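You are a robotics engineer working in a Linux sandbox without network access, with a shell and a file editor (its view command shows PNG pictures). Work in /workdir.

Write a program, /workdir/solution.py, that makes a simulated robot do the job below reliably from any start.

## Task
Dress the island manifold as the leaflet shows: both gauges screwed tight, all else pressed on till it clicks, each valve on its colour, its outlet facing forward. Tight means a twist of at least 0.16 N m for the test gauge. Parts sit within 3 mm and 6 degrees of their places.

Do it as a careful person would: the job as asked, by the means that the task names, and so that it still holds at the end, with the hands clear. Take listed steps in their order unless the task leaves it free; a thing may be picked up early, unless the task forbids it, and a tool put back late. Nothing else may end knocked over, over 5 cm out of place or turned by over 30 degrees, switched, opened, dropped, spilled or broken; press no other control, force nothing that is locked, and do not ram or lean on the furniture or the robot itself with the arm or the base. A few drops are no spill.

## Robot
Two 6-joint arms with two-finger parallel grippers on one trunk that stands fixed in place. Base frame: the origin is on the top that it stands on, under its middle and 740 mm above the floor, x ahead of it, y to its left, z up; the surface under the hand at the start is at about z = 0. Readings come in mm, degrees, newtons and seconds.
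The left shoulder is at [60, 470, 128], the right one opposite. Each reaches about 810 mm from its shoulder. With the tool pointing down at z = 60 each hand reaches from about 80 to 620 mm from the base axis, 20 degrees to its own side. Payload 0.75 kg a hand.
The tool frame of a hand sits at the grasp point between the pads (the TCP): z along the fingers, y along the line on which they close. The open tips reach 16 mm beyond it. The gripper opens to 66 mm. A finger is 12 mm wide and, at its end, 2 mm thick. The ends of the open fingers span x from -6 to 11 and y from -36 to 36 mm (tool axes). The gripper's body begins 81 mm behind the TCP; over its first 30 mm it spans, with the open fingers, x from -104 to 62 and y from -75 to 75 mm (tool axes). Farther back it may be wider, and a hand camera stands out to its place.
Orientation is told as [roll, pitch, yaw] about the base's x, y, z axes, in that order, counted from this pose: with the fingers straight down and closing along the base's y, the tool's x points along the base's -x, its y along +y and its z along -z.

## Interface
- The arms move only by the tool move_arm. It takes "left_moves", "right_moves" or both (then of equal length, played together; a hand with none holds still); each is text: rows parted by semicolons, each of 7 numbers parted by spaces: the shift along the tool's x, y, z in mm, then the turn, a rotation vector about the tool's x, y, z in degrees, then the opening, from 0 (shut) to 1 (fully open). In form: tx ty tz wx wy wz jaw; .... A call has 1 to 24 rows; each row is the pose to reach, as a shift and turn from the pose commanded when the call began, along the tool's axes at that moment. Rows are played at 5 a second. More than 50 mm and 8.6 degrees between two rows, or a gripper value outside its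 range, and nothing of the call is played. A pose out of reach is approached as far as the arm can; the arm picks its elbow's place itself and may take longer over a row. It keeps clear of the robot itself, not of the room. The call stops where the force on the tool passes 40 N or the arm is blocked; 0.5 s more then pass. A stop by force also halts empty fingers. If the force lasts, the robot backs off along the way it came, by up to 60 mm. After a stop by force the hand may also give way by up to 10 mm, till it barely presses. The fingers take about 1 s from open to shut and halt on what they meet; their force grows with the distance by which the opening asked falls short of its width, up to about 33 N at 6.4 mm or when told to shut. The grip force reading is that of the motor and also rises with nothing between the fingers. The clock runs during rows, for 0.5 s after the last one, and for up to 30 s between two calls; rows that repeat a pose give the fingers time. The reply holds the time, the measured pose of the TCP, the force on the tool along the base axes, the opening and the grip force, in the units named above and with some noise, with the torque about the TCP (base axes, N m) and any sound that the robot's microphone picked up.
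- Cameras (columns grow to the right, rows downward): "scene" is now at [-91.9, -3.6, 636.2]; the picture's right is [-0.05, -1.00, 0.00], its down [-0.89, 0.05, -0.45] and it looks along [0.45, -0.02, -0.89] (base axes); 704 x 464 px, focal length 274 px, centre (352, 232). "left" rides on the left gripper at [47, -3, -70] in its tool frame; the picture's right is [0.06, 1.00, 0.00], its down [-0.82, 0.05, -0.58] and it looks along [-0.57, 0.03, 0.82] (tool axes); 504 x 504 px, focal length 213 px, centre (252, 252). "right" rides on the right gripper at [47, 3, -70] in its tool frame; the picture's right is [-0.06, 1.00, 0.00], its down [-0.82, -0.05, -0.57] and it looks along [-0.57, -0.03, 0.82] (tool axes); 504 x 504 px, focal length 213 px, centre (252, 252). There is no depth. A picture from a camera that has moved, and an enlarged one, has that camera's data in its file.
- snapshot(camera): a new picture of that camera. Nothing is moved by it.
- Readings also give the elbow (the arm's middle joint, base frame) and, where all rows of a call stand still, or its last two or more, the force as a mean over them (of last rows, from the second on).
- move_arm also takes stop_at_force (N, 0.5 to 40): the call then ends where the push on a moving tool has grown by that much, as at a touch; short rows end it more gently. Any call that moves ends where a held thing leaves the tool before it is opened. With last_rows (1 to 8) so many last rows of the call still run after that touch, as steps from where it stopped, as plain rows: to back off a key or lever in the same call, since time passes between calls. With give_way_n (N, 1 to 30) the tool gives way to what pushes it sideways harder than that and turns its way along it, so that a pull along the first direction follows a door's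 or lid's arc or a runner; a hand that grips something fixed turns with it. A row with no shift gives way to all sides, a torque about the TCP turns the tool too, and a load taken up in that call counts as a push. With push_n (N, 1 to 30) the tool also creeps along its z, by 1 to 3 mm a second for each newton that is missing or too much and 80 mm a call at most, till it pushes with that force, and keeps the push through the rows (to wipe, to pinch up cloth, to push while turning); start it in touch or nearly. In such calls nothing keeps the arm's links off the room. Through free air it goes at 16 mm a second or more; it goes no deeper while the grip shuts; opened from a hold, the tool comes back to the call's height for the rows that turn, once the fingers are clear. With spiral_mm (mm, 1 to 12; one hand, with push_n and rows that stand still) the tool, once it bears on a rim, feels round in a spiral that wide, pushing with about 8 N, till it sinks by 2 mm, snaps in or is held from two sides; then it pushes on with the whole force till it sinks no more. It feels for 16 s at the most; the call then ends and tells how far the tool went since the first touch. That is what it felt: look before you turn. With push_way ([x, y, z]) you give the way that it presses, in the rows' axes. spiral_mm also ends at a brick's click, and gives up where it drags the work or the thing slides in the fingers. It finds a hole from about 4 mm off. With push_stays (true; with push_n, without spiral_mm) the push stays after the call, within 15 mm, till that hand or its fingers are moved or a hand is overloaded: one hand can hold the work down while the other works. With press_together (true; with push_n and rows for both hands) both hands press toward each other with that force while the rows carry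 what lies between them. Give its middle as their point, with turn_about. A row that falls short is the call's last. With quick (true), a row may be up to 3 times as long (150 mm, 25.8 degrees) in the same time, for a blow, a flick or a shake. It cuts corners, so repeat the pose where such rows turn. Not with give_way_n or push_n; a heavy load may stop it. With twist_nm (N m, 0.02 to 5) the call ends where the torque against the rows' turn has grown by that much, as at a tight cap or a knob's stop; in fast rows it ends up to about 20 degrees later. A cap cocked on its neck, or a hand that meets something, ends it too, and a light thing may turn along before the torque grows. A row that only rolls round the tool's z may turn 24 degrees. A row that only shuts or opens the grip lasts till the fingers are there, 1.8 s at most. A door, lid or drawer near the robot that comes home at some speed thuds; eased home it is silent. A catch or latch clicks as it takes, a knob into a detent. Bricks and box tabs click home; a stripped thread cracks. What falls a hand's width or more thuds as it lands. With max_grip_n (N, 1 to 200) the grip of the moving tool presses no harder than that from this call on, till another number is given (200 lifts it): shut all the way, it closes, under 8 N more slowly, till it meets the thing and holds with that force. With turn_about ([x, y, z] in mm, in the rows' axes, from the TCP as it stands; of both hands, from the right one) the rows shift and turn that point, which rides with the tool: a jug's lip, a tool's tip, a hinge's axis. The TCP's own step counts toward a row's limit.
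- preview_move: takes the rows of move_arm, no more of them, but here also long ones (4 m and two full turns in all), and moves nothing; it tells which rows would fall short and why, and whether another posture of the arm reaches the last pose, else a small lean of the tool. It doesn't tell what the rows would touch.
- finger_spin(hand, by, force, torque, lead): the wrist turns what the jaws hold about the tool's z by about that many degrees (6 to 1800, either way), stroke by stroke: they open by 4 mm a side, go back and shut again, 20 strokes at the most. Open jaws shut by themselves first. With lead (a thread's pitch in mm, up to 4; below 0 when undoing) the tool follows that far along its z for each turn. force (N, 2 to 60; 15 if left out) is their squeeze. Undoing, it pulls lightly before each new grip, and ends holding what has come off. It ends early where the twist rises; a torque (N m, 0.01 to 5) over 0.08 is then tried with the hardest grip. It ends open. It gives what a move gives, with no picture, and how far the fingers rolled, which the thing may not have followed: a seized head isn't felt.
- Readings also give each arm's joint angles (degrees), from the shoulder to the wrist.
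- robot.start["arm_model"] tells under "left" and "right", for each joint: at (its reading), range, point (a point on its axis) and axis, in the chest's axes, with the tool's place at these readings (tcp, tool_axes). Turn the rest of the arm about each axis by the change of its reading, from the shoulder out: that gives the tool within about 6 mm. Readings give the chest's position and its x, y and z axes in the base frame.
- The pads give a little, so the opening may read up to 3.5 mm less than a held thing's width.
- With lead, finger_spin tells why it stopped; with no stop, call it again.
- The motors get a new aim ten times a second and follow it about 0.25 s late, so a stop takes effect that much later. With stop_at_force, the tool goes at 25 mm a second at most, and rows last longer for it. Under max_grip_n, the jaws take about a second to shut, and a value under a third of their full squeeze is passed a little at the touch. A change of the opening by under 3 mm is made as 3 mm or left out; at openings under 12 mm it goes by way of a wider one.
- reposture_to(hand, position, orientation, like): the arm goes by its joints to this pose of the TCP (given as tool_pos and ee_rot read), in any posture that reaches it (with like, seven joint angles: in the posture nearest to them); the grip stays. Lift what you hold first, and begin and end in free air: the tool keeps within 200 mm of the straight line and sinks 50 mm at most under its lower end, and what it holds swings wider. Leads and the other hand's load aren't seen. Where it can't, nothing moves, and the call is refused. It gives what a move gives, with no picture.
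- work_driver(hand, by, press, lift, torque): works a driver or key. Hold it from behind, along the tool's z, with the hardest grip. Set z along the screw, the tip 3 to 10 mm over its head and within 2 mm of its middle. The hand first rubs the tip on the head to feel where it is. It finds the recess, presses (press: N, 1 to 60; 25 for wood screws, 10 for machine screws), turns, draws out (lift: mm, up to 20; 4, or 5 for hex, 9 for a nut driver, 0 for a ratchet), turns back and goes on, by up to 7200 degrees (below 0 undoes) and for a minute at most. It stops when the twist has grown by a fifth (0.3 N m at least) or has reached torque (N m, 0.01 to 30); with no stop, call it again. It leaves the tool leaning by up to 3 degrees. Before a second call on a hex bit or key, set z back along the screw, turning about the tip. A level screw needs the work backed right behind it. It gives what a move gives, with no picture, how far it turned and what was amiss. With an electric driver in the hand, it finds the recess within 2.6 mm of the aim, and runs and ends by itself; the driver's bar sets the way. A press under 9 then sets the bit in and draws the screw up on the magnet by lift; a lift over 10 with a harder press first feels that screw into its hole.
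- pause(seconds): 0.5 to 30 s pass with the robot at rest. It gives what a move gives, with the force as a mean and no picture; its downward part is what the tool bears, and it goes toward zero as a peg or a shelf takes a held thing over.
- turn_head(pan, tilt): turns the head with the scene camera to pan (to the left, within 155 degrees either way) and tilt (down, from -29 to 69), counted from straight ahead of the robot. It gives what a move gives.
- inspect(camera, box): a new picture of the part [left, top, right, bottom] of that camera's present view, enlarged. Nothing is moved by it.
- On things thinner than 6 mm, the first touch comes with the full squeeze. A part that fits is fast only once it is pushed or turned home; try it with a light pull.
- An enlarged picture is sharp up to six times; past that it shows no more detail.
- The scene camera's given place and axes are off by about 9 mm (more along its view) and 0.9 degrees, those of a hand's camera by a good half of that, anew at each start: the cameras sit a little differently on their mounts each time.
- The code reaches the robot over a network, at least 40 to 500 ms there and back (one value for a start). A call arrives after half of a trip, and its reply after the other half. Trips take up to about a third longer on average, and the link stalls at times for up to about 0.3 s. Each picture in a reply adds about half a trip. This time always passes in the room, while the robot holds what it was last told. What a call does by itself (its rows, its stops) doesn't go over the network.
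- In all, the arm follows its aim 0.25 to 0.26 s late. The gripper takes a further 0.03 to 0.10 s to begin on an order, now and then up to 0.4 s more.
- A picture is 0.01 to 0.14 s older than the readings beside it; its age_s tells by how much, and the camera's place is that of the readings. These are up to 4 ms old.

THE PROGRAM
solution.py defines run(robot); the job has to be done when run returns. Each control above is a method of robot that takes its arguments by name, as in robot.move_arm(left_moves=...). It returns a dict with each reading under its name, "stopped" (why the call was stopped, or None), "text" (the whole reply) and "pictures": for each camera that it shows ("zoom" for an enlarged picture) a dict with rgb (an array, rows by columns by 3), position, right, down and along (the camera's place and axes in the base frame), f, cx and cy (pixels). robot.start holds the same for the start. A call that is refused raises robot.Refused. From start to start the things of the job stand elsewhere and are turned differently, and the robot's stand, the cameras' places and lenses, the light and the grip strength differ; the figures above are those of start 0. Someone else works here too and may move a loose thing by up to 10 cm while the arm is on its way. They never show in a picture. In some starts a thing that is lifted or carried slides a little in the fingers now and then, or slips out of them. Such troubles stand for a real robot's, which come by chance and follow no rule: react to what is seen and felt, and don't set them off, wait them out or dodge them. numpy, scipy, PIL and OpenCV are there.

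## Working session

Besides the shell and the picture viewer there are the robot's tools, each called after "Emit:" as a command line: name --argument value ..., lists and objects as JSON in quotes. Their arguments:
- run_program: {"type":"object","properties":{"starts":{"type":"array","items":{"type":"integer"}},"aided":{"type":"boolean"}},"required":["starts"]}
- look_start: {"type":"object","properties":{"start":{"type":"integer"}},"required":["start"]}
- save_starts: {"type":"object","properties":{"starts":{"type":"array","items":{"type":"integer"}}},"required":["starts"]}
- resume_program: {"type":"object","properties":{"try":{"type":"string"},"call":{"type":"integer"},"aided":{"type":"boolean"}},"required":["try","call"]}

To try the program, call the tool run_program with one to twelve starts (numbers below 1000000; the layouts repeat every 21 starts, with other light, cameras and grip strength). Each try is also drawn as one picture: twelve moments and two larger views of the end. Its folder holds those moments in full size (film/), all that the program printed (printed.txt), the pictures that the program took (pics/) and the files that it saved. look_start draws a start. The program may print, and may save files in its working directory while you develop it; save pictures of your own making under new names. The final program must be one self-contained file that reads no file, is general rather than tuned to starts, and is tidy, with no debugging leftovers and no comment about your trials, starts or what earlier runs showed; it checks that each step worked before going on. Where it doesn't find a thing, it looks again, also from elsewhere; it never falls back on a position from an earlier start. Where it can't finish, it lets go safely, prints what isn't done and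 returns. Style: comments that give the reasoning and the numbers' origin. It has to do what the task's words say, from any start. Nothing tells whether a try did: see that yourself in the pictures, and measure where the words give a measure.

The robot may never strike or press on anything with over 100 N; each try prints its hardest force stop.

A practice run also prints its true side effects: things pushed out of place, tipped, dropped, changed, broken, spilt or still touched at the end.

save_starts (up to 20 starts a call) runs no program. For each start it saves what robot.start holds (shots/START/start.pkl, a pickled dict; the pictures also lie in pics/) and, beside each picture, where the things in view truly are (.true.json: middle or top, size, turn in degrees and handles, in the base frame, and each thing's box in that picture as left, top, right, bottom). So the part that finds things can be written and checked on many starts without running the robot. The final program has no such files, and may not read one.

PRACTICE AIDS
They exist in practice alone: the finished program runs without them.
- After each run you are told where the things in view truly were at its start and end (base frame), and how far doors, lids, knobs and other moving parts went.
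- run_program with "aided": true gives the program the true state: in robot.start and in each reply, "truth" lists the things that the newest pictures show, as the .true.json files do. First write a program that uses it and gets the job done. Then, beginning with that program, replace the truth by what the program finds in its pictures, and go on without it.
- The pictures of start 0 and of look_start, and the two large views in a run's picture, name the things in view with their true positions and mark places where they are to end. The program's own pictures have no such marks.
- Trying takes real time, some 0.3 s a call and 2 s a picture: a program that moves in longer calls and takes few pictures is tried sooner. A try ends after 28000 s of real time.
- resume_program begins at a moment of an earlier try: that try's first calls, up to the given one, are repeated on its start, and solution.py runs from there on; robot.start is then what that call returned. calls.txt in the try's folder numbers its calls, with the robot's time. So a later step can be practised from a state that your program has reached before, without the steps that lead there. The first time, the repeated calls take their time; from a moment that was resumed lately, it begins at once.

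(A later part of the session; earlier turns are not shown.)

```bash
cd /workdir/src; cat j_plan.py k_handle.py
```

```text
# --------------------------------------------------------------------------------------------------
# Planning: which hand takes a part, how, and by what way it gets to its seat. A part goes there
# directly, or from hand to hand, or it is first set down where it can be taken better.
# Choices are rated in one measure of cost; an easy pick or fit costs about 5, an impossible one inf.
# --------------------------------------------------------------------------------------------------

TAKE_PLAY, LEAVE_PLAY = 7, 4        # how far from a part each finger is opened to take it and to let it go
# In a tight place one finger goes down closer to the part, or even wedges it aside: that finger's play, and the cost of it.
TIGHT_PLAYS = ((3, 8), (-1.5, 30))
# Beside its own turret a hand stops short of a part's middle and takes it with the very tips: by how much, and the cost of it.
SHORT_PICKS = ((3.5, 10), (7, 30), (10, 60))
LIFT = 45                           # how far a part is lifted straight up; that gets a pipe out of its block
EXTRA_STEP = 30                     # the cost of a handover, or of setting a part down and taking it again
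STUCK = 300                         # costs above this stand for places from which no way to the seat is known yet

# hold: the tool's pose in the part's frame; width: the part's between the pads; gap: the opening on the way in.
Pick = collections.namedtuple("Pick", "cost arm hold width gap", defaults=(np.inf, None, None, None, None))


def cheapest(*choices):
    return min(choices, key=lambda choice: choice[0])


def stand_off(kind, holds):
    """How far back along its z the tool has to be for its tips to be well clear of the part."""
    x, _, z = np.moveaxis(carry(inv(holds), kind.balls[:, :3]), -1, 0)
    return 36 - np.min(np.where(np.abs(x) < 28, z, 0), -1)


def fitting_tilts(kind):
    """How far a part may lean in the hand that fits it, away from the hand's camera and toward it.

    A gauge is screwed by the wrist's roll. A cap that leans toward the camera hides its mouth and shows too few edges."""
    return {GAUGE: (0, 0), CAP: (45, 15)}.get(kind, (45, 45))


class Grasps:
    """The ways to hold a kind of part: the fingers close across its axis, at any tilt and any spin round it."""

    def __init__(self, kind):
        self.spins = np.arange(0, 360, 7.5)
        rank, self.tilt, self.spin = grid(range(len(kind.holds)), range(-165, 181, 15), self.spins).T
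        height = np.take(kind.holds, rank.astype(int))
        pad = shift(z=7) if kind is GAUGE else PAD                  # a gauge has to be on the axis that the wrist rolls about
        self.holds = shift(z=height) @ rot_z(self.spin) @ rot_y(180 + self.tilt) @ inv(pad)
        self.width = np.array([2 * kind.radius_between(h - 6, h + 6) for h in height])
        self.back, free = stand_off(kind, self.holds), np.ones(len(height), bool)
        for back, play in ((0, 2), (0, TAKE_PLAY), (12, LEAVE_PLAY), (24, LEAVE_PLAY)):
            balls = carry_balls(self.holds[free] @ shift(z=-back), gripper_balls(self.width[free] + 2 * play))
            free[free] = clearance(balls, kind.solids, 2.0) > 1.5
        self.cost = np.where(free, 2 * rank, np.inf)
        # Held anywhere but on its flats, a valve's hexagon turns to them under the push, and the outlet with it.
        self.on_hexagon = bool(kind.outlet) & (height > 40)
        away, toward = fitting_tilts(kind)
        self.fits = (free & (rank < kind.fits) & (self.tilt >= -away) & (self.tilt <= toward)
                     & (self.spin % np.where(self.on_hexagon, 60, 15) == np.where(self.on_hexagon, 30, 0)))

    def beside(self, hold, width):
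        """The cost of each fitting grasp while the other hand has the part."""
        cost, near = np.full(len(self.holds), np.inf), np.flatnonzero(self.fits)
        for back, gap in ((0, width), (0, width + 2 * TAKE_PLAY), (20, width)):
            balls = carry_balls(self.holds[near] @ shift(z=-back), gripper_balls(self.width[near] + 2 * TAKE_PLAY))
            room = clearance(balls, gripper_solids(hold, gap), 15.0)
            cost[near] = np.where(room > 5, np.maximum(60 / np.maximum(room, 5), np.nan_to_num(cost[near], posinf=0)), np.inf)
            near = near[room > 5]
        return cost

    @functools.cache
    def beside_grasp(self, index):
        return self.beside(self.holds[index], self.width[index])

    def distinct(self, cost, count):
        """The cheapest grasps, one for each height and tilt."""
        table = cost.reshape(-1, len(self.spins))
        rows = [row for row in np.argsort(table.min(1))[:count] if np.isfinite(table[row].min())]
        return [row * len(self.spins) + table[row].argmin() for row in rows]


grasps_of = functools.cache(Grasps)


def tips_height(tools, gap):
    return tools[:, 2, 3] + 3 * tools[:, 2, 0] + 16 * tools[:, 2, 2] - 4 * np.abs(tools[:, 2, 0]) - (gap / 2 + 2) * np.abs(tools[:, 2, 1])


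def rate(world, arm, tools, gap, back, solids, strict=True, wanted=True):
    """The cost of working at each tool pose. A part goes in and out straight up and down, the empty hand along its z by back.

    Plans are strict, so that a grip that comes out a little askew still serves."""
    cost, tilt = np.full(len(tools), np.inf), angle_between(tools[:, :3, 2], -Z)
    gap = np.minimum(np.broadcast_to(gap, len(tools)), FULL_GAP)
    index = np.flatnonzero(wanted & (tilt < (50 if strict else 62)) & (tips_height(tools, gap) > (1 if strict else -1)))
    behind = tools[index] @ shift(z=-np.broadcast_to(back, len(tools))[index])
    joints = arm.joints_at(np.array([tools[index], behind, shift(z=LIFT) @ tools[index]]))
    reach, room = joint_room(joints).min(0) + (-2 if strict else 3), np.full(len(index), np.inf)
    for way_point in joints[:2]:
        good = (reach > 0) & (room > 0)
        clear = world.room(arm, way_point[good], solids[1:], gap[index[good]])          # the first solid is the bench
        room[good] = np.minimum(room[good], clear + (-1 if strict else 1))
    good = (reach > 0) & (room > 0)
    cost[index[good]] = 60 / (room[good] + 1) + 60 / (reach[good] + 4) + (tilt[index[good]] / 15) ** 2
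    return cost


def rate_at_seat(world, part, arm, tools, gap, back, solids, strict=False, wanted=True):
    """The same for work at a seat, where the hand steers by its camera: that has to see a good quarter of the two tubes."""
    tubes = carry(world.manifold, grid((FRONT, BACK), range(-175, 176, 25), [TUBE_Z]))
    seen = carry(inv(shift(z=30) @ tools @ arm.mount), tubes)
    in_sight = np.mean(np.abs(seen[..., :2]).max(-1) < 1.1 * seen[..., 2], -1)             # the picture reaches 50 degrees to each side
    return part.shunned(arm, tools) + rate(world, arm, tools, gap, back, solids, strict, wanted & (in_sight > (0.28 if strict else 0.22)))


def fitting_cost(world, part, homes):
    """The cost of fitting the held part at each of these poses. To be pushed, its axis has to be well between the pads;
    to be screwed, on the wrist's."""
    hold = inv(part.grip)
    off_wrist = angle_between(part.grip[:3, 2], -Z) > 4 or norm(carry(part.grip, (0, 0, 36))[:2]) > 4
    if ((part.kind is GAUGE and off_wrist) or norm((hold @ PAD)[:2, 3]) > 6.5
            or bearing(-part.grip[2, 2], part.grip[0, 2]) > fitting_tilts(part.kind)[1] + 15):
        return np.full(len(homes), np.inf)
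    return rate_at_seat(world, part, part.hand, homes @ hold, part.width + 2 * LEAVE_PLAY, stand_off(part.kind, hold), world.solids())


def seat_pose(world, seat):
    return world.manifold @ seat.pose


def off_board(world, place):
    """How far a place is from the manifold's board, seen from above."""
    return norm(np.maximum(np.abs(carry(inv(world.manifold), place)[:2]) - (89, 200), 0))


class Planner:
    """Plans for one part and its seat; the seats before that one count as filled."""

    def __init__(self, world, part, seat):
        self.world, self.part, self.seat, self.grasps = world, part, seat, grasps_of(part.kind)
        filled = [other.seat for other in world.parts]
        self.to_come = [solid.moved(seat_pose(world, other)) for other in SEATS[:SEATS.index(seat)] if other not in filled
                        for solid in other.kind.solids]
        self.solids = world.solids(part)

    def fit_cost(self):
        """For each arm, the cost of fitting the part with each grasp."""
        grasps, costs = self.grasps, {}
        for arm in self.world.arms:
            cost = grasps.cost + rate_at_seat(self.world, self.part, arm, seat_pose(self.world, self.seat) @ grasps.holds,
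                                              grasps.width + 2 * LEAVE_PLAY, grasps.back, self.solids + self.to_come, True, grasps.fits)
            if not self.part.kind.outlet:                           # a round part may go on at any spin
                cost = cost.reshape(-1, len(grasps.spins)).min(1).repeat(len(grasps.spins))
            costs[arm] = cost
        return costs

    def picks(self, arm, pose, solids):
        """For each grasp, the best way to come by it at that pose: a Pick of arrays."""
        grasps, best = self.grasps, None
        floor = BOARD_TOP * (off_board(self.world, (pose @ self.part.kind.middle)[:3, 3]) == 0)
        wanted = np.isfinite(grasps.cost) & (grasps.spin % (15 if on_end(pose) else 7.5) == 0)
        ways = [(TAKE_PLAY, 0, 0, 0), *((*tight, side, 0) for tight in TIGHT_PLAYS for side in (-1, 1))]
        outward = (pose @ self.part.kind.middle - arm.shoulder)[:3, 3] * (1, 1, 0)
        ways += [(LEAVE_PLAY, extra, 0, short) for short, extra in SHORT_PICKS if norm(outward) < 160]
        for play, extra, side, short in ways:
            if best and best.cost.min() < extra + 8:
                continue
            x, _, z = short * (unit(outward) @ (pose @ grasps.holds)[:, :3, :3]).T
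            holds, gap = grasps.holds @ shift(x, side * (TAKE_PLAY - play) / 2, z), grasps.width + TAKE_PLAY + play
            # A hand that leans stays back, so that its lower tip clears the bench; the part is then held nearer the tips.
            back = np.clip(1.1 * (floor + 2.2 - tips_height(pose @ holds, gap)), 0, 5.5)
            holds = holds @ shift(z=-back)
            cost = (grasps.cost + extra + 1.5 * back + self.part.shunned(arm, pose @ holds)
                    + rate(self.world, arm, pose @ holds, gap, grasps.back, solids, wanted=wanted))
            best = best or Pick(cost, [arm] * len(cost), holds, grasps.width, gap)
            better = cost < best.cost
            best.cost[better], best.hold[better], best.gap[better] = cost[better], holds[better], gap[better]
        return best

    def best_pick(self, pose, solids):
        """The pick of the best way from pose to the seat without setting the part down, with the whole way's cost."""
        best = Pick()
        for arm in self.world.arms:
            picks, taker_cost = self.picks(arm, pose, solids), self.fit_cost[self.world.other(arm)]
            total = picks.cost + self.fit_cost[arm]
            for index in self.grasps.distinct(picks.cost, 12):
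                if picks.cost[index] + EXTRA_STEP + taker_cost.min() < min(best.cost, total.min()):
                    handed = picks.cost[index] + EXTRA_STEP + np.min(taker_cost + self.grasps.beside_grasp(index))
                    total[index] = min(total[index], handed)
            best = cheapest(best, Pick(total.min(), *(field[total.argmin()] for field in picks[1:])))
        return best

    def prospect(self, pose):
        """The cost from a place on; where no way is known, a part is better off upright and between the arms."""
        return min(self.best_pick(pose, self.solids + self.to_come).cost, STUCK + angle_between(pose[:3, 2], Z) + abs(pose[1, 3]) / 4)

    def spots(self):
        """Free places on the bench, the roomy and near ones first."""
        places = grid(range(90, 500, 25), range(-400, 401, 25), [20])
        room = clearance(np.c_[places, 0 * places[:, 0]][:, None], self.solids[1:], 90.0)
        order = np.argsort(0.1 * norm(places - self.part.place, axis=1) - room)
        spots = []
        for place in places[order[room[order] > self.part.kind.radius + 22]]:
            if all(norm(place - other) > 45 for other in spots):
                spots.append(place)
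        return spots

    def best_put(self, picks, strict=True):
        """Which of the picks, and which resting pose to set the part down in, lead on best: cost, pick and pose."""
        kind, best = self.part.kind, (np.inf, Pick(), None)
        rests = [rest for rest in kind.rests if not in_block(kind, rest) and rest[2, 2] > self.part.pose[2, 2] - 0.5]
        for count, spot in enumerate(self.spots() if picks else []):
            for rest in rests:
                spins = rot_z([0] if kind.outlet else range(0, 360, 10))
                poses = (turned_rests(kind, rest, spot, range(0, 360, 15))[:, None] @ spins).reshape(-1, 4, 4)
                puts = [pick.cost + rate(self.world, pick.arm, poses @ pick.hold, pick.width + 2 * LEAVE_PLAY,
                                         stand_off(kind, pick.hold), self.solids, strict) for pick in picks]
                choice, turn = np.unravel_index(np.argmin(puts), np.shape(puts))
                cost = puts[choice][turn] + EXTRA_STEP + 0.5 * count
                if cost + 10 < best[0]:
                    best = cheapest(best, (cost + self.prospect(rested(kind, poses[turn])), picks[choice], poses[turn]))
            if best[0] < min(pick.cost for pick in picks) + 60 + 6 * count:      # the longer the search, the less choosy
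                break
        return best

    def pick_to_move(self):
        choices = []
        for arm in self.world.arms:
            picks = self.picks(arm, self.part.pose, self.solids)
            choices += [Pick(*(field[index] for field in picks)) for index in self.grasps.distinct(picks.cost, 8)]
        cost, pick, _ = self.best_put(choices)
        return pick._replace(cost=cost)

    def pick(self):
        best = self.best_pick(self.part.pose, self.solids)
        return best if best.cost < 90 else cheapest(best, self.pick_to_move())

    def ease(self, solids):
        return min(self.picks(arm, self.part.pose, solids).cost.min() for arm in self.world.arms)

    def walled_in(self):
        """Whether the parts that are fitted before it would make the part much harder to take."""
        lasting = self.world.solids(*self.world.loose)
        return off_board(self.world, self.part.place) < 120 and self.ease(lasting + self.to_come) > self.ease(lasting) + 15

    def blocker(self):
        """The loose part that is most in the way of taking this one, if any is."""
        near = [other for other in self.world.loose if other is not self.part and norm(other.place - self.part.place) < 130]
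        if near and self.ease(self.world.solids(self.part, *near)) + 40 < self.ease(self.solids):
            return min(near, key=lambda other: (self.ease(self.world.solids(self.part, other)), norm(other.place - self.part.place)))
        return None

    def fit(self):
        """Cost and spin with which the holding hand can fit the part."""
        spins = rot_z([0] if self.part.kind.outlet else range(0, 360, 15))
        cost = fitting_cost(self.world, self.part, seat_pose(self.world, self.seat) @ spins)
        return cost.min(), spins[cost.argmin()]

    def handover(self):
        """The other hand's pick, and the part's pose in the air for it."""
        world, part, grasps = self.world, self.part, self.grasps
        giver, taker = part.hand, world.other(part.hand)
        cost = self.fit_cost[taker] + grasps.beside(inv(part.grip), part.width)
        # In front of the manifold, and rather low, where a part that slips doesn't fall far.
        x, y, z, heading, slope, spin = grid((150, 230), (-70, 0, 70), (130, 200, 270), range(0, 360, 30), (0, 30, 60, 90), range(0, 360, 30)).T
        poses = shift(x, y, z) @ rot_z(heading) @ rot_y(slope) @ rot_z(spin) @ inv(part.kind.middle)
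        way = shift(z=[0, -60])
        gives = giver.joints_at((poses @ inv(part.grip))[:, None] @ way)
        reached = joint_room(gives).min(1) > 5
        poses, gives, effort = poses[reached], gives[reached], 150 / joint_room(gives[reached]).min(1) + z[reached] / 40
        found = []
        for index in (index for index in np.argsort(cost)[:10] if np.isfinite(cost[index])):
            takes = taker.joints_at((poses @ grasps.holds[index])[:, None] @ way)
            reach = joint_room(takes).min(1)
            found += [(cost[index] + effort[i] + 150 / reach[i], index, i, takes[i]) for i in np.flatnonzero(reach > 5)]
        for _, index, i, takes in sorted(found, key=lambda choice: choice[0]):
            if all(world.room(arm, joints, self.solids, FULL_GAP).min() > TRAVEL_ROOM + 4 for arm, joints in ((giver, gives[i]), (taker, takes))):
                width = grasps.width[index]
                return Pick(cost[index] + EXTRA_STEP, taker, grasps.holds[index], width, width + 2 * TAKE_PLAY), poses[i]
        return Pick(), None
# --------------------------------------------------------------------------------------------------
# Handling a part: taking it, handing it over and setting it down.
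# --------------------------------------------------------------------------------------------------


def locate(world, part, view):
    """Update a loose part's pose from a close view. False if it, or a part near it, is no longer in its place."""
    view.uncover()
    view.cover(view.screens)
    view.cover(world.things(), -12)                         # a part must not hide itself
    for other in world.loose:
        if other is not part and view.per_mm(other.place) > 0.9 and view.holds(view.project(other.place), 40):
            speaks, shows, _ = support(other.kind, other.pose, view, 15, 3)
            trace("other", kind=other.kind.name, ev=speaks / max(shows, 1), shows=shows, place=other.place)
            if shows > 400 and speaks < 0.1 * shows:
                world.lose(other)
    speaks, shows, pose = support(part.kind, part.pose, view, 14, 2)
    fit = fit_any_rest(part.kind, pose, [view], world.things(part), (4, 2, 1.2))
    trace("locate", kind=part.kind.name, ev=speaks / max(shows, 1), shows=shows, share=fit.share, count=fit.count, pose=fit.pose, before=part.pose)
    if fit.share > (0.35 if speaks > 0.3 * shows else 0.55) and fit.count > 20:
        part.pose = fit.pose
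    elif speaks > 0.3 * shows:                              # seen end on, it shows few edges; its colours are true enough to take it
        part.pose = pose
    else:
        world.phantoms.append((part.kind, part.place))
        world.lose(part)
    return not world.lost


def fit_held(world, part, tool, views):
    """The pose of a part in the fingers of tool. It may have slid between the pads, or swung about their line."""
    def fit_from(pose):
        return fit_kind(part.kind, pose, views, world.things(part), tool @ PAD, (3, 1, 4, 3, 7, 4), (4, 2, 1.2, 1))

    expected = tool @ part.grip
    fit = fit_from(expected)
    if fit.share < 0.6:
        x, z, swing, spin = grid(span(9, 3), span(12, 4), span(30, 7.5), span(24 * bool(part.kind.outlet), 12)).T
        slips = tool @ PAD @ shift(x, 0, z) @ rot_y(swing) @ inv(tool @ PAD) @ expected @ rot_z(spin)
        votes = -0.002 * (np.abs(x) + np.abs(z) + np.abs(swing) / 3 + np.abs(spin) / 3)
        for view in views:
            view.uncover()
            view.cover(view.screens)
            points, materials, _ = skin(part.kind.shape, carry(inv(expected), view.eye), 24)
            votes = votes + evidence(view, carry(slips, points), materials)[0].mean(1)
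        fit = max(fit, fit_from(slips[votes.argmax()]), key=lambda found: found.count)
    trace("held", kind=part.kind.name, share=fit.share, count=fit.count, grip=inv(tool) @ fit.pose, before=part.grip, doubt=fit.doubt, tool=tool)
    return fit


def still_held(part):
    """The pads give by up to 3.5 mm, and a hexagon may turn from its corners to its flats."""
    return part.hand.gap > part.width - 8


def measure_grip(world, part, views):
    """views[0] is the holding hand's. False if the part can't be made out."""
    if not still_held(part):
        raise Trouble(f"the {part.kind.name} is not in the fingers")
    fit = fit_held(world, part, views[0].tool, views)
    if fit.share > 0.3:
        part.grip = inv(views[0].tool) @ fit.pose
    return fit.share > 0.3


def shut_on(part, pick, pose):
    """Shut the fingers on a part that is at pose. They centre it between them."""
    arm = pick.arm
    arm.set_jaw(0, max_grip_n=200)
    if not pick.width - 8 < arm.gap < pick.width + 3:
        arm.set_jaw(pick.gap)
        return False
    grip = inv(arm.tool) @ pose
    part.hand, part.width = arm, pick.width
    part.grip = shift(y=-carry(grip, Z * (pick.hold @ PAD)[2, 3])[1]) @ grip
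    return True


def withdraw(arm, distance):
    arm.slide(arm.tool @ shift(z=-distance))


def let_go(part, pose):
    """Open the fingers and leave the part at pose."""
    arm, back = part.hand, stand_off(part.kind, inv(part.grip))
    arm.set_jaw(part.width + 2 * LEAVE_PLAY + 1)
    part.hand, part.pose = None, pose
    withdraw(arm, back)


def reach_for(world, part, pick):
    """Put the open fingers round a loose part. False if the pick has to be planned anew."""
    arm, back, planned = pick.arm, stand_off(part.kind, pick.hold), part.pose @ pick.hold
    part.failed.append((arm, planned))                      # till it has worked
    arm.jaw = min(pick.gap / FULL_GAP, 1)
    world.travel(arm, arm.joints_at(planned @ shift(z=-back)))
    if not locate(world, part, world.look(arm)):
        part.failed.pop()
        return False
    tool = part.pose @ pick.hold
    miss = to_step(inv(planned) @ tool)
    if norm(miss[:3]) > 20 or norm(miss[3:]) > 15 or np.isinf(rate(world, arm, tool[None], pick.gap, back, world.solids(part), False)[0]):
        part.failed.pop()
        return False
    arm.settle(tool @ shift(z=14 - back), tool[:3, 2], 1)
    arrived = arm.advance(tool, 8) and (inv(tool) @ arm.tool)[2, 3] > -3.5
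    trace("reached", miss=to_step(inv(tool) @ arm.tool), force=arm.force)
    # Someone may have moved it in the meantime, so look once more.
    if arrived and locate(world, part, world.look(arm)):
        miss = to_step(inv(part.pose @ pick.hold) @ arm.tool)
        if abs(miss[0]) < 4 and abs(miss[1]) < 8:
            return True
    withdraw(arm, back)
    return False


def take(world, part, pick):
    if not reach_for(world, part, pick):
        return
    arm = pick.arm
    if not shut_on(part, pick, part.pose):
        withdraw(arm, stand_off(part.kind, pick.hold))
        raise Trouble(f"the fingers missed the {part.kind.name}")
    part.failed.pop()
    arm.slide(shift(z=LIFT) @ arm.tool)
    measure_grip(world, part, [world.look(arm)])


def hand_over(world, part, pick, pose):
    giver, taker, back = part.hand, pick.arm, stand_off(part.kind, pick.hold)
    world.travel(giver, giver.joints_at(pose @ inv(part.grip)))
    measure_grip(world, part, [world.look(giver)])
    taker.jaw = pick.gap / FULL_GAP
    world.travel(taker, taker.joints_at(giver.tool @ part.grip @ pick.hold @ shift(z=-back - 10)))
    # The two arms disagree by a few mm, so the taker goes by its own sight of the part.
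    seen = giver.tool @ part.grip
    for _ in range(3):
        fit = fit_kind(part.kind, seen, [world.look(taker)], [], seen @ part.kind.middle, (3, 3, 3, 2, 2, 3), (6, 3, 1.5, 1))
        trace("over", kind=part.kind.name, share=fit.share, count=fit.count, miss=to_step(inv(seen) @ fit.pose), doubt=fit.doubt)
        if fit.share < 0.3:
            raise Trouble(f"the {taker.name} hand doesn't see the {part.kind.name} in the other")
        seen, tool = fit.pose, fit.pose @ pick.hold
        miss = (inv(tool @ shift(z=12 - back)) @ taker.tool)[:3, 3]
        if norm(miss[:2]) < 1.2 and abs(miss[2]) < 2.5:
            break
        taker.settle(tool @ shift(z=12 - back), tool[:3, 2], 0.8)
    width, way_out = part.width, stand_off(part.kind, inv(part.grip))
    if not (taker.advance(tool, 8) and shut_on(part, pick, seen)):
        withdraw(taker, back)
        raise Trouble(f"the {taker.name} hand missed the {part.kind.name}")
    giver.set_jaw(width + 2 * TAKE_PLAY)
    withdraw(giver, way_out + 10)
    world.park(giver)
    measure_grip(world, part, [world.look(taker)])


def set_down(world, part, pose):
    arm = part.hand
    world.travel(arm, arm.joints_at(shift(z=30) @ pose @ inv(part.grip)))
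    measure_grip(world, part, [world.look(arm)])
    tool = pose @ inv(part.grip)
    arm.settle(shift(z=12) @ tool, -Z, 1.5)
    arm.advance(shift(z=-2) @ tool, 4)                      # a little too far, so that it surely rests when the fingers open
    if not still_held(part):
        raise Trouble(f"the {part.kind.name} is not in the fingers")
    let_go(part, rested(part.kind, arm.tool @ part.grip))
```

```bash
cd /workdir/src; cat l_fit.py m_job.py
```

```text
# --------------------------------------------------------------------------------------------------
# Fitting a part: lining it up, entering it, and pressing or screwing it home.
# --------------------------------------------------------------------------------------------------

HOVER = 5                       # mm over the rim at which a part is lined up
ENTRY = 5                       # mm; so far in, a part is guided by its seat but doesn't drag yet
SEAL = 12                       # mm; no seal drags so far above home, so what sticks there is caught on the rim
HELD_PUSH = 33                  # N; at about 30 a part begins to slide between the pads
PITCH, THREAD = 2, 6            # a gauge's thread takes hold 6 mm above home
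TIGHT = 0.3                     # N m: the job asks for 0.16, and the wrist's friction may hide 0.1
SCREW_GRIP = 18                 # N; the pads then slip at about 0.5 N m, which spares the thread
STROKE = 150                    # the wrist rolls this far to either side of its middle
ASKEW = 3.5                     # degrees by which a valve may be turned: the job's 6, less what a picture may err by


def sight_seat(world, arm, seat, manifold):
    """Views of a seat from the hand and from the head, and the manifold's pose in this arm's own reckoning.

    A mouth finds its stub from 1.5 mm off at most. The arm isn't that true, but the pictures are, from part to manifold."""
    hand = world.look(arm)
    near = fit_manifold(world, hand, manifold, (4, 2, 1.2, 1), (4, 4, 4, 0.7, 0.7, 0.7))
    head = world.look_scene(carry(seat_pose(world, seat), 10 * Z), (150, 100))
    far = fit_manifold(world, head, world.manifold, (3, 1.5, 1), (3, 3, 3, 0.15, 0.15, 0.15))
    trace("sight", near=(near.share, near.count), far=(far.share, far.count), pose=near.pose, far_pose=far.pose, doubt=near.doubt)
    if near.share < 0.35 or near.count < 60:
        raise Trouble("the manifold is not where it was")
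    if far.share < 0.35 or far.count < 60:
        return [hand], near.pose
    head.pose = near.pose @ inv(far.pose) @ head.pose
    return [hand, head], near.pose


def sight_held(world, part, seat, place, manifold):
    """The manifold's pose, and the step from a place on it to the held part."""
    views, manifold = sight_seat(world, part.hand, seat, manifold)
    if not measure_grip(world, part, views):
        raise Trouble(f"the {part.kind.name} can't be made out in the fingers")
    return manifold, to_step(inv(manifold @ place) @ views[0].tool @ part.grip)


def line_up(world, part, seat, place, manifold):
    """Hold the part over its home at place on the manifold. Returns the manifold's pose and the tool's settled goal."""
    arm, over, goal = part.hand, shift(z=seat.depth + HOVER) @ place, None
    for _ in range(4):
        manifold, miss = sight_held(world, part, seat, over, manifold)
        trace("hover", miss=miss)
        if np.isinf(fitting_cost(world, part, world.manifold[None] @ place)[0]):
            raise Trouble(f"the {part.kind.name} has slid in the fingers")
        settled = goal is not None
        if not settled or norm(miss[:2]) > 0.5 or abs(miss[2]) > 2.5 or norm(miss[3:]) > 1.5:
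            goal = manifold @ over @ inv(part.grip)
            arm.settle(goal, -Z, 0.45, part.grip)
        if settled and norm(miss[:3]) < 2.5:                # so short a step is as sure by the readings as by new pictures
            break
    return manifold, goal


def enter(world, part, seat, place, manifold):
    """Lower the held part onto its seat, ENTRY deep. Returns the manifold's pose in the arm's reckoning, and whether it went on."""
    arm = part.hand
    manifold, goal = line_up(world, part, seat, place, manifold)
    for push in (0, 4):                                     # the arm may trail by 3 mm; a light push makes up for that
        arm.insist(arm.advance(shift(z=-HOVER - ENTRY - 1) @ goal, 3, push))
        if (arm.tool - goal)[2, 3] < 1 - HOVER - ENTRY:
            break
    manifold, miss = sight_held(world, part, seat, shift(z=seat.depth) @ seat.pose, manifold)
    trace("entered", miss=miss, force=arm.force, push=push)
    return manifold, miss[2] < -ENTRY / 2 and norm(miss[:2]) < 2.7          # below the rim and not beside it


def ease_off(arm, tool):
    """Stop pushing or twisting at this pose, but go on bearing down a little: a pull of 5 N may undo a click."""
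    arm.follow(arm.joints_at(shift(z=-2) @ tool), 10, 0 * arm.way)


def press(arm, tool, slack, most, jam=np.inf):
    """Push toward the tool pose, harder and harder, till it clicks, the force reads most, or the tool is slack past that pose.

    The joints may be softer than STIFFNESS says, so the push that is asked may have to be far above the reading.
    False if a push that overcomes the joints' friction leaves the tool more than jam short of the pose."""
    clicks, aside = arm.clicks, np.zeros(2)
    for push in range(6, 75, 4):
        miss = (arm.tool - tool)[:3, 3]
        if miss[2] < -slack:
            break
        if push > 18 and miss[2] > jam:
            return False
        aside -= 0.6 * (miss[:2] - np.clip(miss[:2], -1, 1))
        went = arm.advance(shift(*np.clip(aside, -6, 6), max(miss[2] - 4, 0)) @ tool, 3, push)
        trace("press", push=push, miss=(arm.tool - tool)[:3, 3], force=arm.force, clicks=arm.clicks - clicks, stopped=arm.stopped)
        if arm.clicks > clicks or not went or arm.force[2] > most:
            break
    ease_off(arm, shift(z=(arm.tool - tool)[2, 3]) @ tool)
    return True


def screw(part, height):
    """Screw the held gauge down from so high above home, stroke by stroke. It is tight once a new grip meets the twist again."""
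    arm, due, turned, tight_at = part.hand, 360 * height / PITCH, 0, -np.inf
    while turned < due + 900:
        arm.set_jaw(0, max_grip_n=SCREW_GRIP if turned < due + 300 else 200)
        if not still_held(part):
            return False
        twisted = False
        while not twisted and (left := STROKE - arm.joints[5]) > 10:
            # A stop takes effect late, so the last half turn goes slowly.
            fast = due - 150 - turned
            angle, step = (min(left, fast), 24) if fast > 10 and np.isinf(tight_at) else (min(left, 140), 6)
            rolled, twisted = arm.roll(angle, step, PITCH * angle / 360 * (turned < due + 50), twist_nm=TIGHT)
            turned += max(rolled, 5)
            trace("stroke", turned=turned, force=arm.force, tool=arm.tool, twisted=twisted, gap=arm.gap)
        if twisted and turned - tight_at < 45:
            return True
        tight_at = turned if twisted else tight_at
        arm.set_jaw(part.width + 2 * LEAVE_PLAY + 2)
        arm.roll(min((STROKE - 100 if twisted else -STROKE) - arm.joints[5], -10), 24)
    return False


def straighten(part, angle):
    """Turn the held valve on its stub, bearing down on it. The wrist gives, so it is turned on till its readings say so."""
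    arm, valve = part.hand, part.hand.tool @ part.grip
    lead = left = angle
    for _ in range(5):
        arm.insist(arm.follow(arm.joints_at(shift(z=-4) @ valve @ rot_z(lead) @ inv(part.grip)), 3))
        left = angle - to_step(inv(valve) @ arm.tool @ part.grip)[5]
        trace("straighten", lead=lead, left=left, gap=arm.gap, torque=np.array(LOG[-1][arm.name + "_wrist_torque"]) * 10)
        if abs(left) < 0.8:
            break
        lead += np.clip(left, -3, 3)
    ease_off(arm, arm.tool)


def sight_seated(world, part, seat, views, manifold):
    """Measure how a part sits on a seat, and note that as its pose. False if it isn't there."""
    home, lift = manifold @ seat.pose, manifold @ inv(world.manifold)
    others = placed(world.things(part), lift)
    heights, yaws = grid(np.arange(0, seat.depth, 3), range(0, 360, 10) if part.kind.outlet else [0]).T
    poses, votes = home @ shift(z=heights) @ rot_z(yaws), -0.002 * heights
    for view in views:
        view.uncover()
        view.cover(others + view.screens, -5)
        votes = votes + [evidence(view, *skin_in_view(part.kind.shape, pose, view)[:2])[0].mean() for pose in poses]
    starts = [poses[votes.argmax()]] + [lift @ part.pose] * (part.seat is seat)
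    fit = max((fit_kind(part.kind, start, views, others, home, (1, 1, 4, 2, 2, 8), (4, 2, 1.2, 1)) for start in starts),
              key=lambda found: found.count)
    miss = to_step(inv(home) @ fit.pose)
    trace("seated", kind=part.kind.name, share=fit.share, count=fit.count, miss=miss, doubt=fit.doubt, votes=votes.max())
    if votes.max() < 0.1 or fit.share < 0.35 or fit.count < 30 or norm(miss[:2]) > 4:
        return False
    part.seat, part.pose = seat, seat_pose(world, seat) @ shift(z=max(miss[2], 0)) @ rot_z(miss[5] * bool(part.kind.outlet))
    part.home = part.home and miss[2] < 2.5
    return True


def check_seated(world, part, arm, manifold):
    """See that the part is on its seat, and how. Returns the manifold's pose in the arm's reckoning."""
    views, manifold = sight_seat(world, arm, part.seat, manifold)
    if not sight_seated(world, part, part.seat, views, manifold):
        world.lose(part)
        raise Trouble(f"the {part.kind.name} didn't stay on its seat")
    return manifold


def seated_miss(world, part):
    return to_step(inv(seat_pose(world, part.seat)) @ part.pose)


def drive_home(world, part, seat, tool, clicks):
    """Screw or press the entered part till the tool is at that pose, and let it go. False if it jams on the rim instead."""
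    arm, jams = part.hand, False
    try:
        if part.kind is GAUGE:
            arm.advance(shift(z=THREAD - 1.5) @ tool, 3)
            part.home = screw(part, THREAD)
        else:
            jams = arm.clicks == clicks and not press(arm, tool, 4, HELD_PUSH, SEAL)
            part.home = arm.clicks > clicks
    finally:                                                # whatever else came of it, it is on its seat and must not be pulled at
        if not jams:
            part.seat = seat
            let_go(part, seat_pose(world, seat))
    return not jams


def fit_part(world, part, seat, spin):
    """False if the part doesn't go on as it is held."""
    arm, clicks, manifold, home = part.hand, part.hand.clicks, world.manifold, seat.pose @ spin
    part.failed.append((arm, manifold @ home @ inv(part.grip)))                 # till it has worked
    world.travel(arm, arm.joints_at(shift(z=seat.depth + 24) @ manifold @ home @ inv(part.grip)))
    # Should the pictures mislead, the later tries feel round the seat.
    for aside in ((0, 0), (0, 0), (1.2, 0), (-1.2, 0), (0, 1.2), (0, -1.2)):
        manifold, entered = enter(world, part, seat, shift(*aside) @ home, manifold)
        if entered and drive_home(world, part, seat, manifold @ home @ inv(part.grip), clicks):
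            part.failed = []
            check_seated(world, part, arm, manifold)
            return True
        arm.slide(shift(z=12) @ arm.tool, 5)
    return False


def come_to_seated(world, part, holds, gap, back):
    """Bring the better hand to the best of the holds on a seated part, but back from it. Returns hand, hold and manifold."""
    costs = [rate_at_seat(world, part, arm, part.pose @ holds, gap, back, world.solids(part)) for arm in world.arms]
    choice, index = np.unravel_index(np.argmin(costs), np.shape(costs))
    if np.isinf(costs[choice][index]):
        raise Trouble(f"no hand gets at the {part.kind.name} on its seat")
    arm = world.arms[choice]
    arm.jaw = min(gap / FULL_GAP, 1)
    part.failed.append((arm, part.pose @ holds[index]))     # if it has to come again, then another way
    world.travel(arm, arm.joints_at(part.pose @ holds[index] @ shift(z=-np.broadcast_to(back, len(holds))[index])))
    return arm, holds[index], check_seated(world, part, arm, world.manifold)


def press_on_top(world, part):
    """Press a part home with the fingertips: on a pipe's wall, beside a valve's spindle, or shut on anything else."""
    kind = part.kind
    height, gap = (51.8, 9) if kind.outlet else (kind.length, 17 * (kind in (RED_PIPE, BLUE_PIPE)))
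    tilt, spin = grid(span(30, 10), range(0, 360, 15)).T
    holds = shift(z=height) @ rot_z(spin) @ rot_y(180 + tilt) @ shift(-3, 0, -16)
    arm, hold, manifold = come_to_seated(world, part, holds, gap, 45)
    tool = manifold @ inv(world.manifold) @ part.pose @ hold
    arm.settle(shift(z=kind.length - height + 8) @ tool, -Z, 0.7)
    clicks = arm.clicks
    arm.advance(tool, 4)
    press(arm, shift(z=-seated_miss(world, part)[2]) @ tool, 6, np.inf)
    part.home = arm.clicks > clicks
    arm.slide(shift(z=40) @ arm.tool)
    check_seated(world, part, arm, manifold)


def turn_seated(world, part):
    """Grip a seated part anew: a gauge to screw it on, a valve to turn its outlet forward."""
    grasps = grasps_of(part.kind)
    index = np.flatnonzero(grasps.fits & (grasps.on_hexagon | (part.kind is GAUGE)))
    width = grasps.width[index[0]]
    gap = width + 2 * LEAVE_PLAY + 2
    arm, hold, manifold = come_to_seated(world, part, grasps.holds[index], gap, grasps.back[index])
    pose = manifold @ inv(world.manifold) @ part.pose
    arm.settle(pose @ hold @ shift(z=14 - stand_off(part.kind, hold)), (pose @ hold)[:3, 2], 0.7)
    arm.insist(arm.advance(pose @ hold, 6))
    if not shut_on(part, Pick(0, arm, hold, width, gap), pose):
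        raise Trouble(f"the fingers missed the {part.kind.name}")
    miss = seated_miss(world, part)
    try:
        if part.kind is GAUGE:
            part.home = screw(part, miss[2])
        else:
            straighten(part, -miss[5])
    finally:
        let_go(part, seat_pose(world, part.seat))
    check_seated(world, part, arm, manifold)
# --------------------------------------------------------------------------------------------------
# The job.
# --------------------------------------------------------------------------------------------------

# At most, for one seat in one round: moves, troubles and searches for its part; and in all, returns to a part that is on it.
MOVES, TROUBLES, SEARCHES, MENDS = 30, 7, 3, 3


def last_seat(kind):
    return [seat for seat in SEATS if seat.kind is kind][-1]


def done(world, seat):
    part = world.on_seat(seat)
    return part is not None and part.home and abs(seated_miss(world, part)[5]) < ASKEW


def put_aside(world, part, seat):
    _, _, pose = Planner(world, part, seat).best_put([Pick(0, part.hand, inv(part.grip), part.width)], strict=False)
    if pose is None:
        raise Trouble(f"there is no place to set the {part.kind.name} down")
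    set_down(world, part, pose)


def bring_on(world, part, seat):
    """The held part's next stage: its seat, the other hand, or a place where it can be taken better."""
    planner = Planner(world, part, seat)
    cost, spin = planner.fit()
    pick, pose = planner.handover() if cost > 50 else (Pick(), None)
    if cost < min(pick.cost, 80):
        if not fit_part(world, part, seat, spin):
            put_aside(world, part, seat)                    # a new grip may do better
            raise Trouble(f"the {part.kind.name} doesn't go onto its seat")
    elif pick.cost < 90:
        hand_over(world, part, pick, pose)
    else:
        put_aside(world, part, seat)


def fetch(world, planner, pick, depth=0):
    """Take a part, or first another that is in the way of that."""
    blocker = planner.blocker() if pick.cost > 130 and depth < 2 else None
    if blocker:
        other = Planner(world, blocker, last_seat(blocker.kind))
        fetch(world, other, other.pick_to_move(), depth + 1)
    elif np.isfinite(pick.cost):
        take(world, planner.part, pick)
    else:
        raise Trouble(f"no hand can take the {planner.part.kind.name}")


def search_seat(world, seat):
    """A part that is nowhere on the bench may have stayed on its seat, or slipped onto it."""
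    arm = world.arms[int(seat_pose(world, seat)[1, 3] < 0)]
    station = lookout(world, arm, carry(seat_pose(world, seat), 20 * Z), distance=190)
    if station is not None:
        world.travel(arm, station)
        part = Part(seat.kind, seat_pose(world, seat))
        if sight_seated(world, part, seat, *sight_seat(world, arm, seat, world.manifold)):
            world.parts.append(part)


def start_on(world, seat):
    """With empty hands: take a part for the seat, or first one that would be walled in by then."""
    for part in world.loose:
        planner = Planner(world, part, last_seat(part.kind))
        if part.kind is not seat.kind and not part.cleared:
            if planner.walled_in() and np.isfinite((pick := planner.pick_to_move()).cost) and len(part.failed) < 3:
                return fetch(world, planner, pick)
            part.cleared = True
    planners = [Planner(world, part, seat) for part in world.loose if part.kind is seat.kind]
    pick, planner = min(((planner.pick(), planner) for planner in planners), key=lambda found: found[0].cost)
    return fetch(world, planner, pick)


def next_move(world, seat):
    held, seated = next((part for part in world.parts if part.hand), None), world.on_seat(seat)
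    if held and held.kind is seat.kind and not seated:
        bring_on(world, held, seat)
    elif held:
        put_aside(world, held, last_seat(held.kind))
    elif seated:
        seated.mended += 1
        (turn_seated if seated.kind is GAUGE or seated.home else press_on_top)(world, seated)
    elif world.lost or not any(part.kind is seat.kind for part in world.loose):
        look_again(world)
        if seat.kind in missing(world):
            search_seat(world, seat)
        if not world.on_seat(seat) and not any(part.kind is seat.kind for part in world.loose):
            world.phantoms = []
            raise Trouble(f"no {seat.kind.name} is in sight")
    else:
        start_on(world, seat)


def recover(world):
    """After a mishap: see what the hands still hold, and get them clear of things."""
    reply = world.robot.pause(seconds=1)
    for arm in world.arms:
        arm.note(reply)
        if (load := world.load(arm)) and not still_held(load):
            world.lose(load)
        with contextlib.suppress(Trouble, world.robot.Refused):
            world.back_off(arm)


def attempt(world, name, step, *arguments):
    """Run a step, and recover if it fails. A ValueError comes of a fit or a plan that has no solution."""
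    try:
        step(world, *arguments)
        return True
    except (Trouble, world.robot.Refused, ValueError) as trouble:
        print(f"{name}: {trouble}")
        trace("trouble", where=traceback.format_exc())
        recover(world)
        return False


def fill(world, seat):
    troubles = searches = 0
    for _ in range(MOVES):
        seated = world.on_seat(seat)
        searches += not seated and not any(part.kind is seat.kind and not part.seat for part in world.parts)
        if done(world, seat) or troubles >= TROUBLES or searches > SEARCHES or (seated and seated.mended >= MENDS):
            break
        troubles += not attempt(world, seat.name, next_move, seat)


def prepare(world):
    for arm in world.arms:
        world.park(arm)
    for arm in world.arms:
        world.look(arm)                                     # from here the bench fills its picture, and sets its colours
    survey(world, calibrate(world))


def clear_away(world, arm):
    if load := world.load(arm):
        put_aside(world, load, last_seat(load.kind))
    world.park(arm)


def dress(world):
    """Step by step. What a step had to leave is tried again before the next makes it harder to get at, and once more at the end."""
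    for seats in [2 * step for step in STEPS] + [SEATS]:
        for seat in seats:
            if not seat.on or world.on_seat(seat.on):
                fill(world, seat)


def run(robot):
    world = World(robot)
    if any(attempt(world, "measuring", prepare) for _ in range(3)):
        dress(world)
    wind_up(world)


def wind_up(world):
    for arm in world.arms:
        any(attempt(world, f"parking the {arm.name} arm", clear_away, arm) for _ in range(3))
    undone = [seat.name for seat in SEATS if not done(world, seat)]
    print("Not done: " + ", ".join(undone) if undone else "The manifold is dressed.")
```

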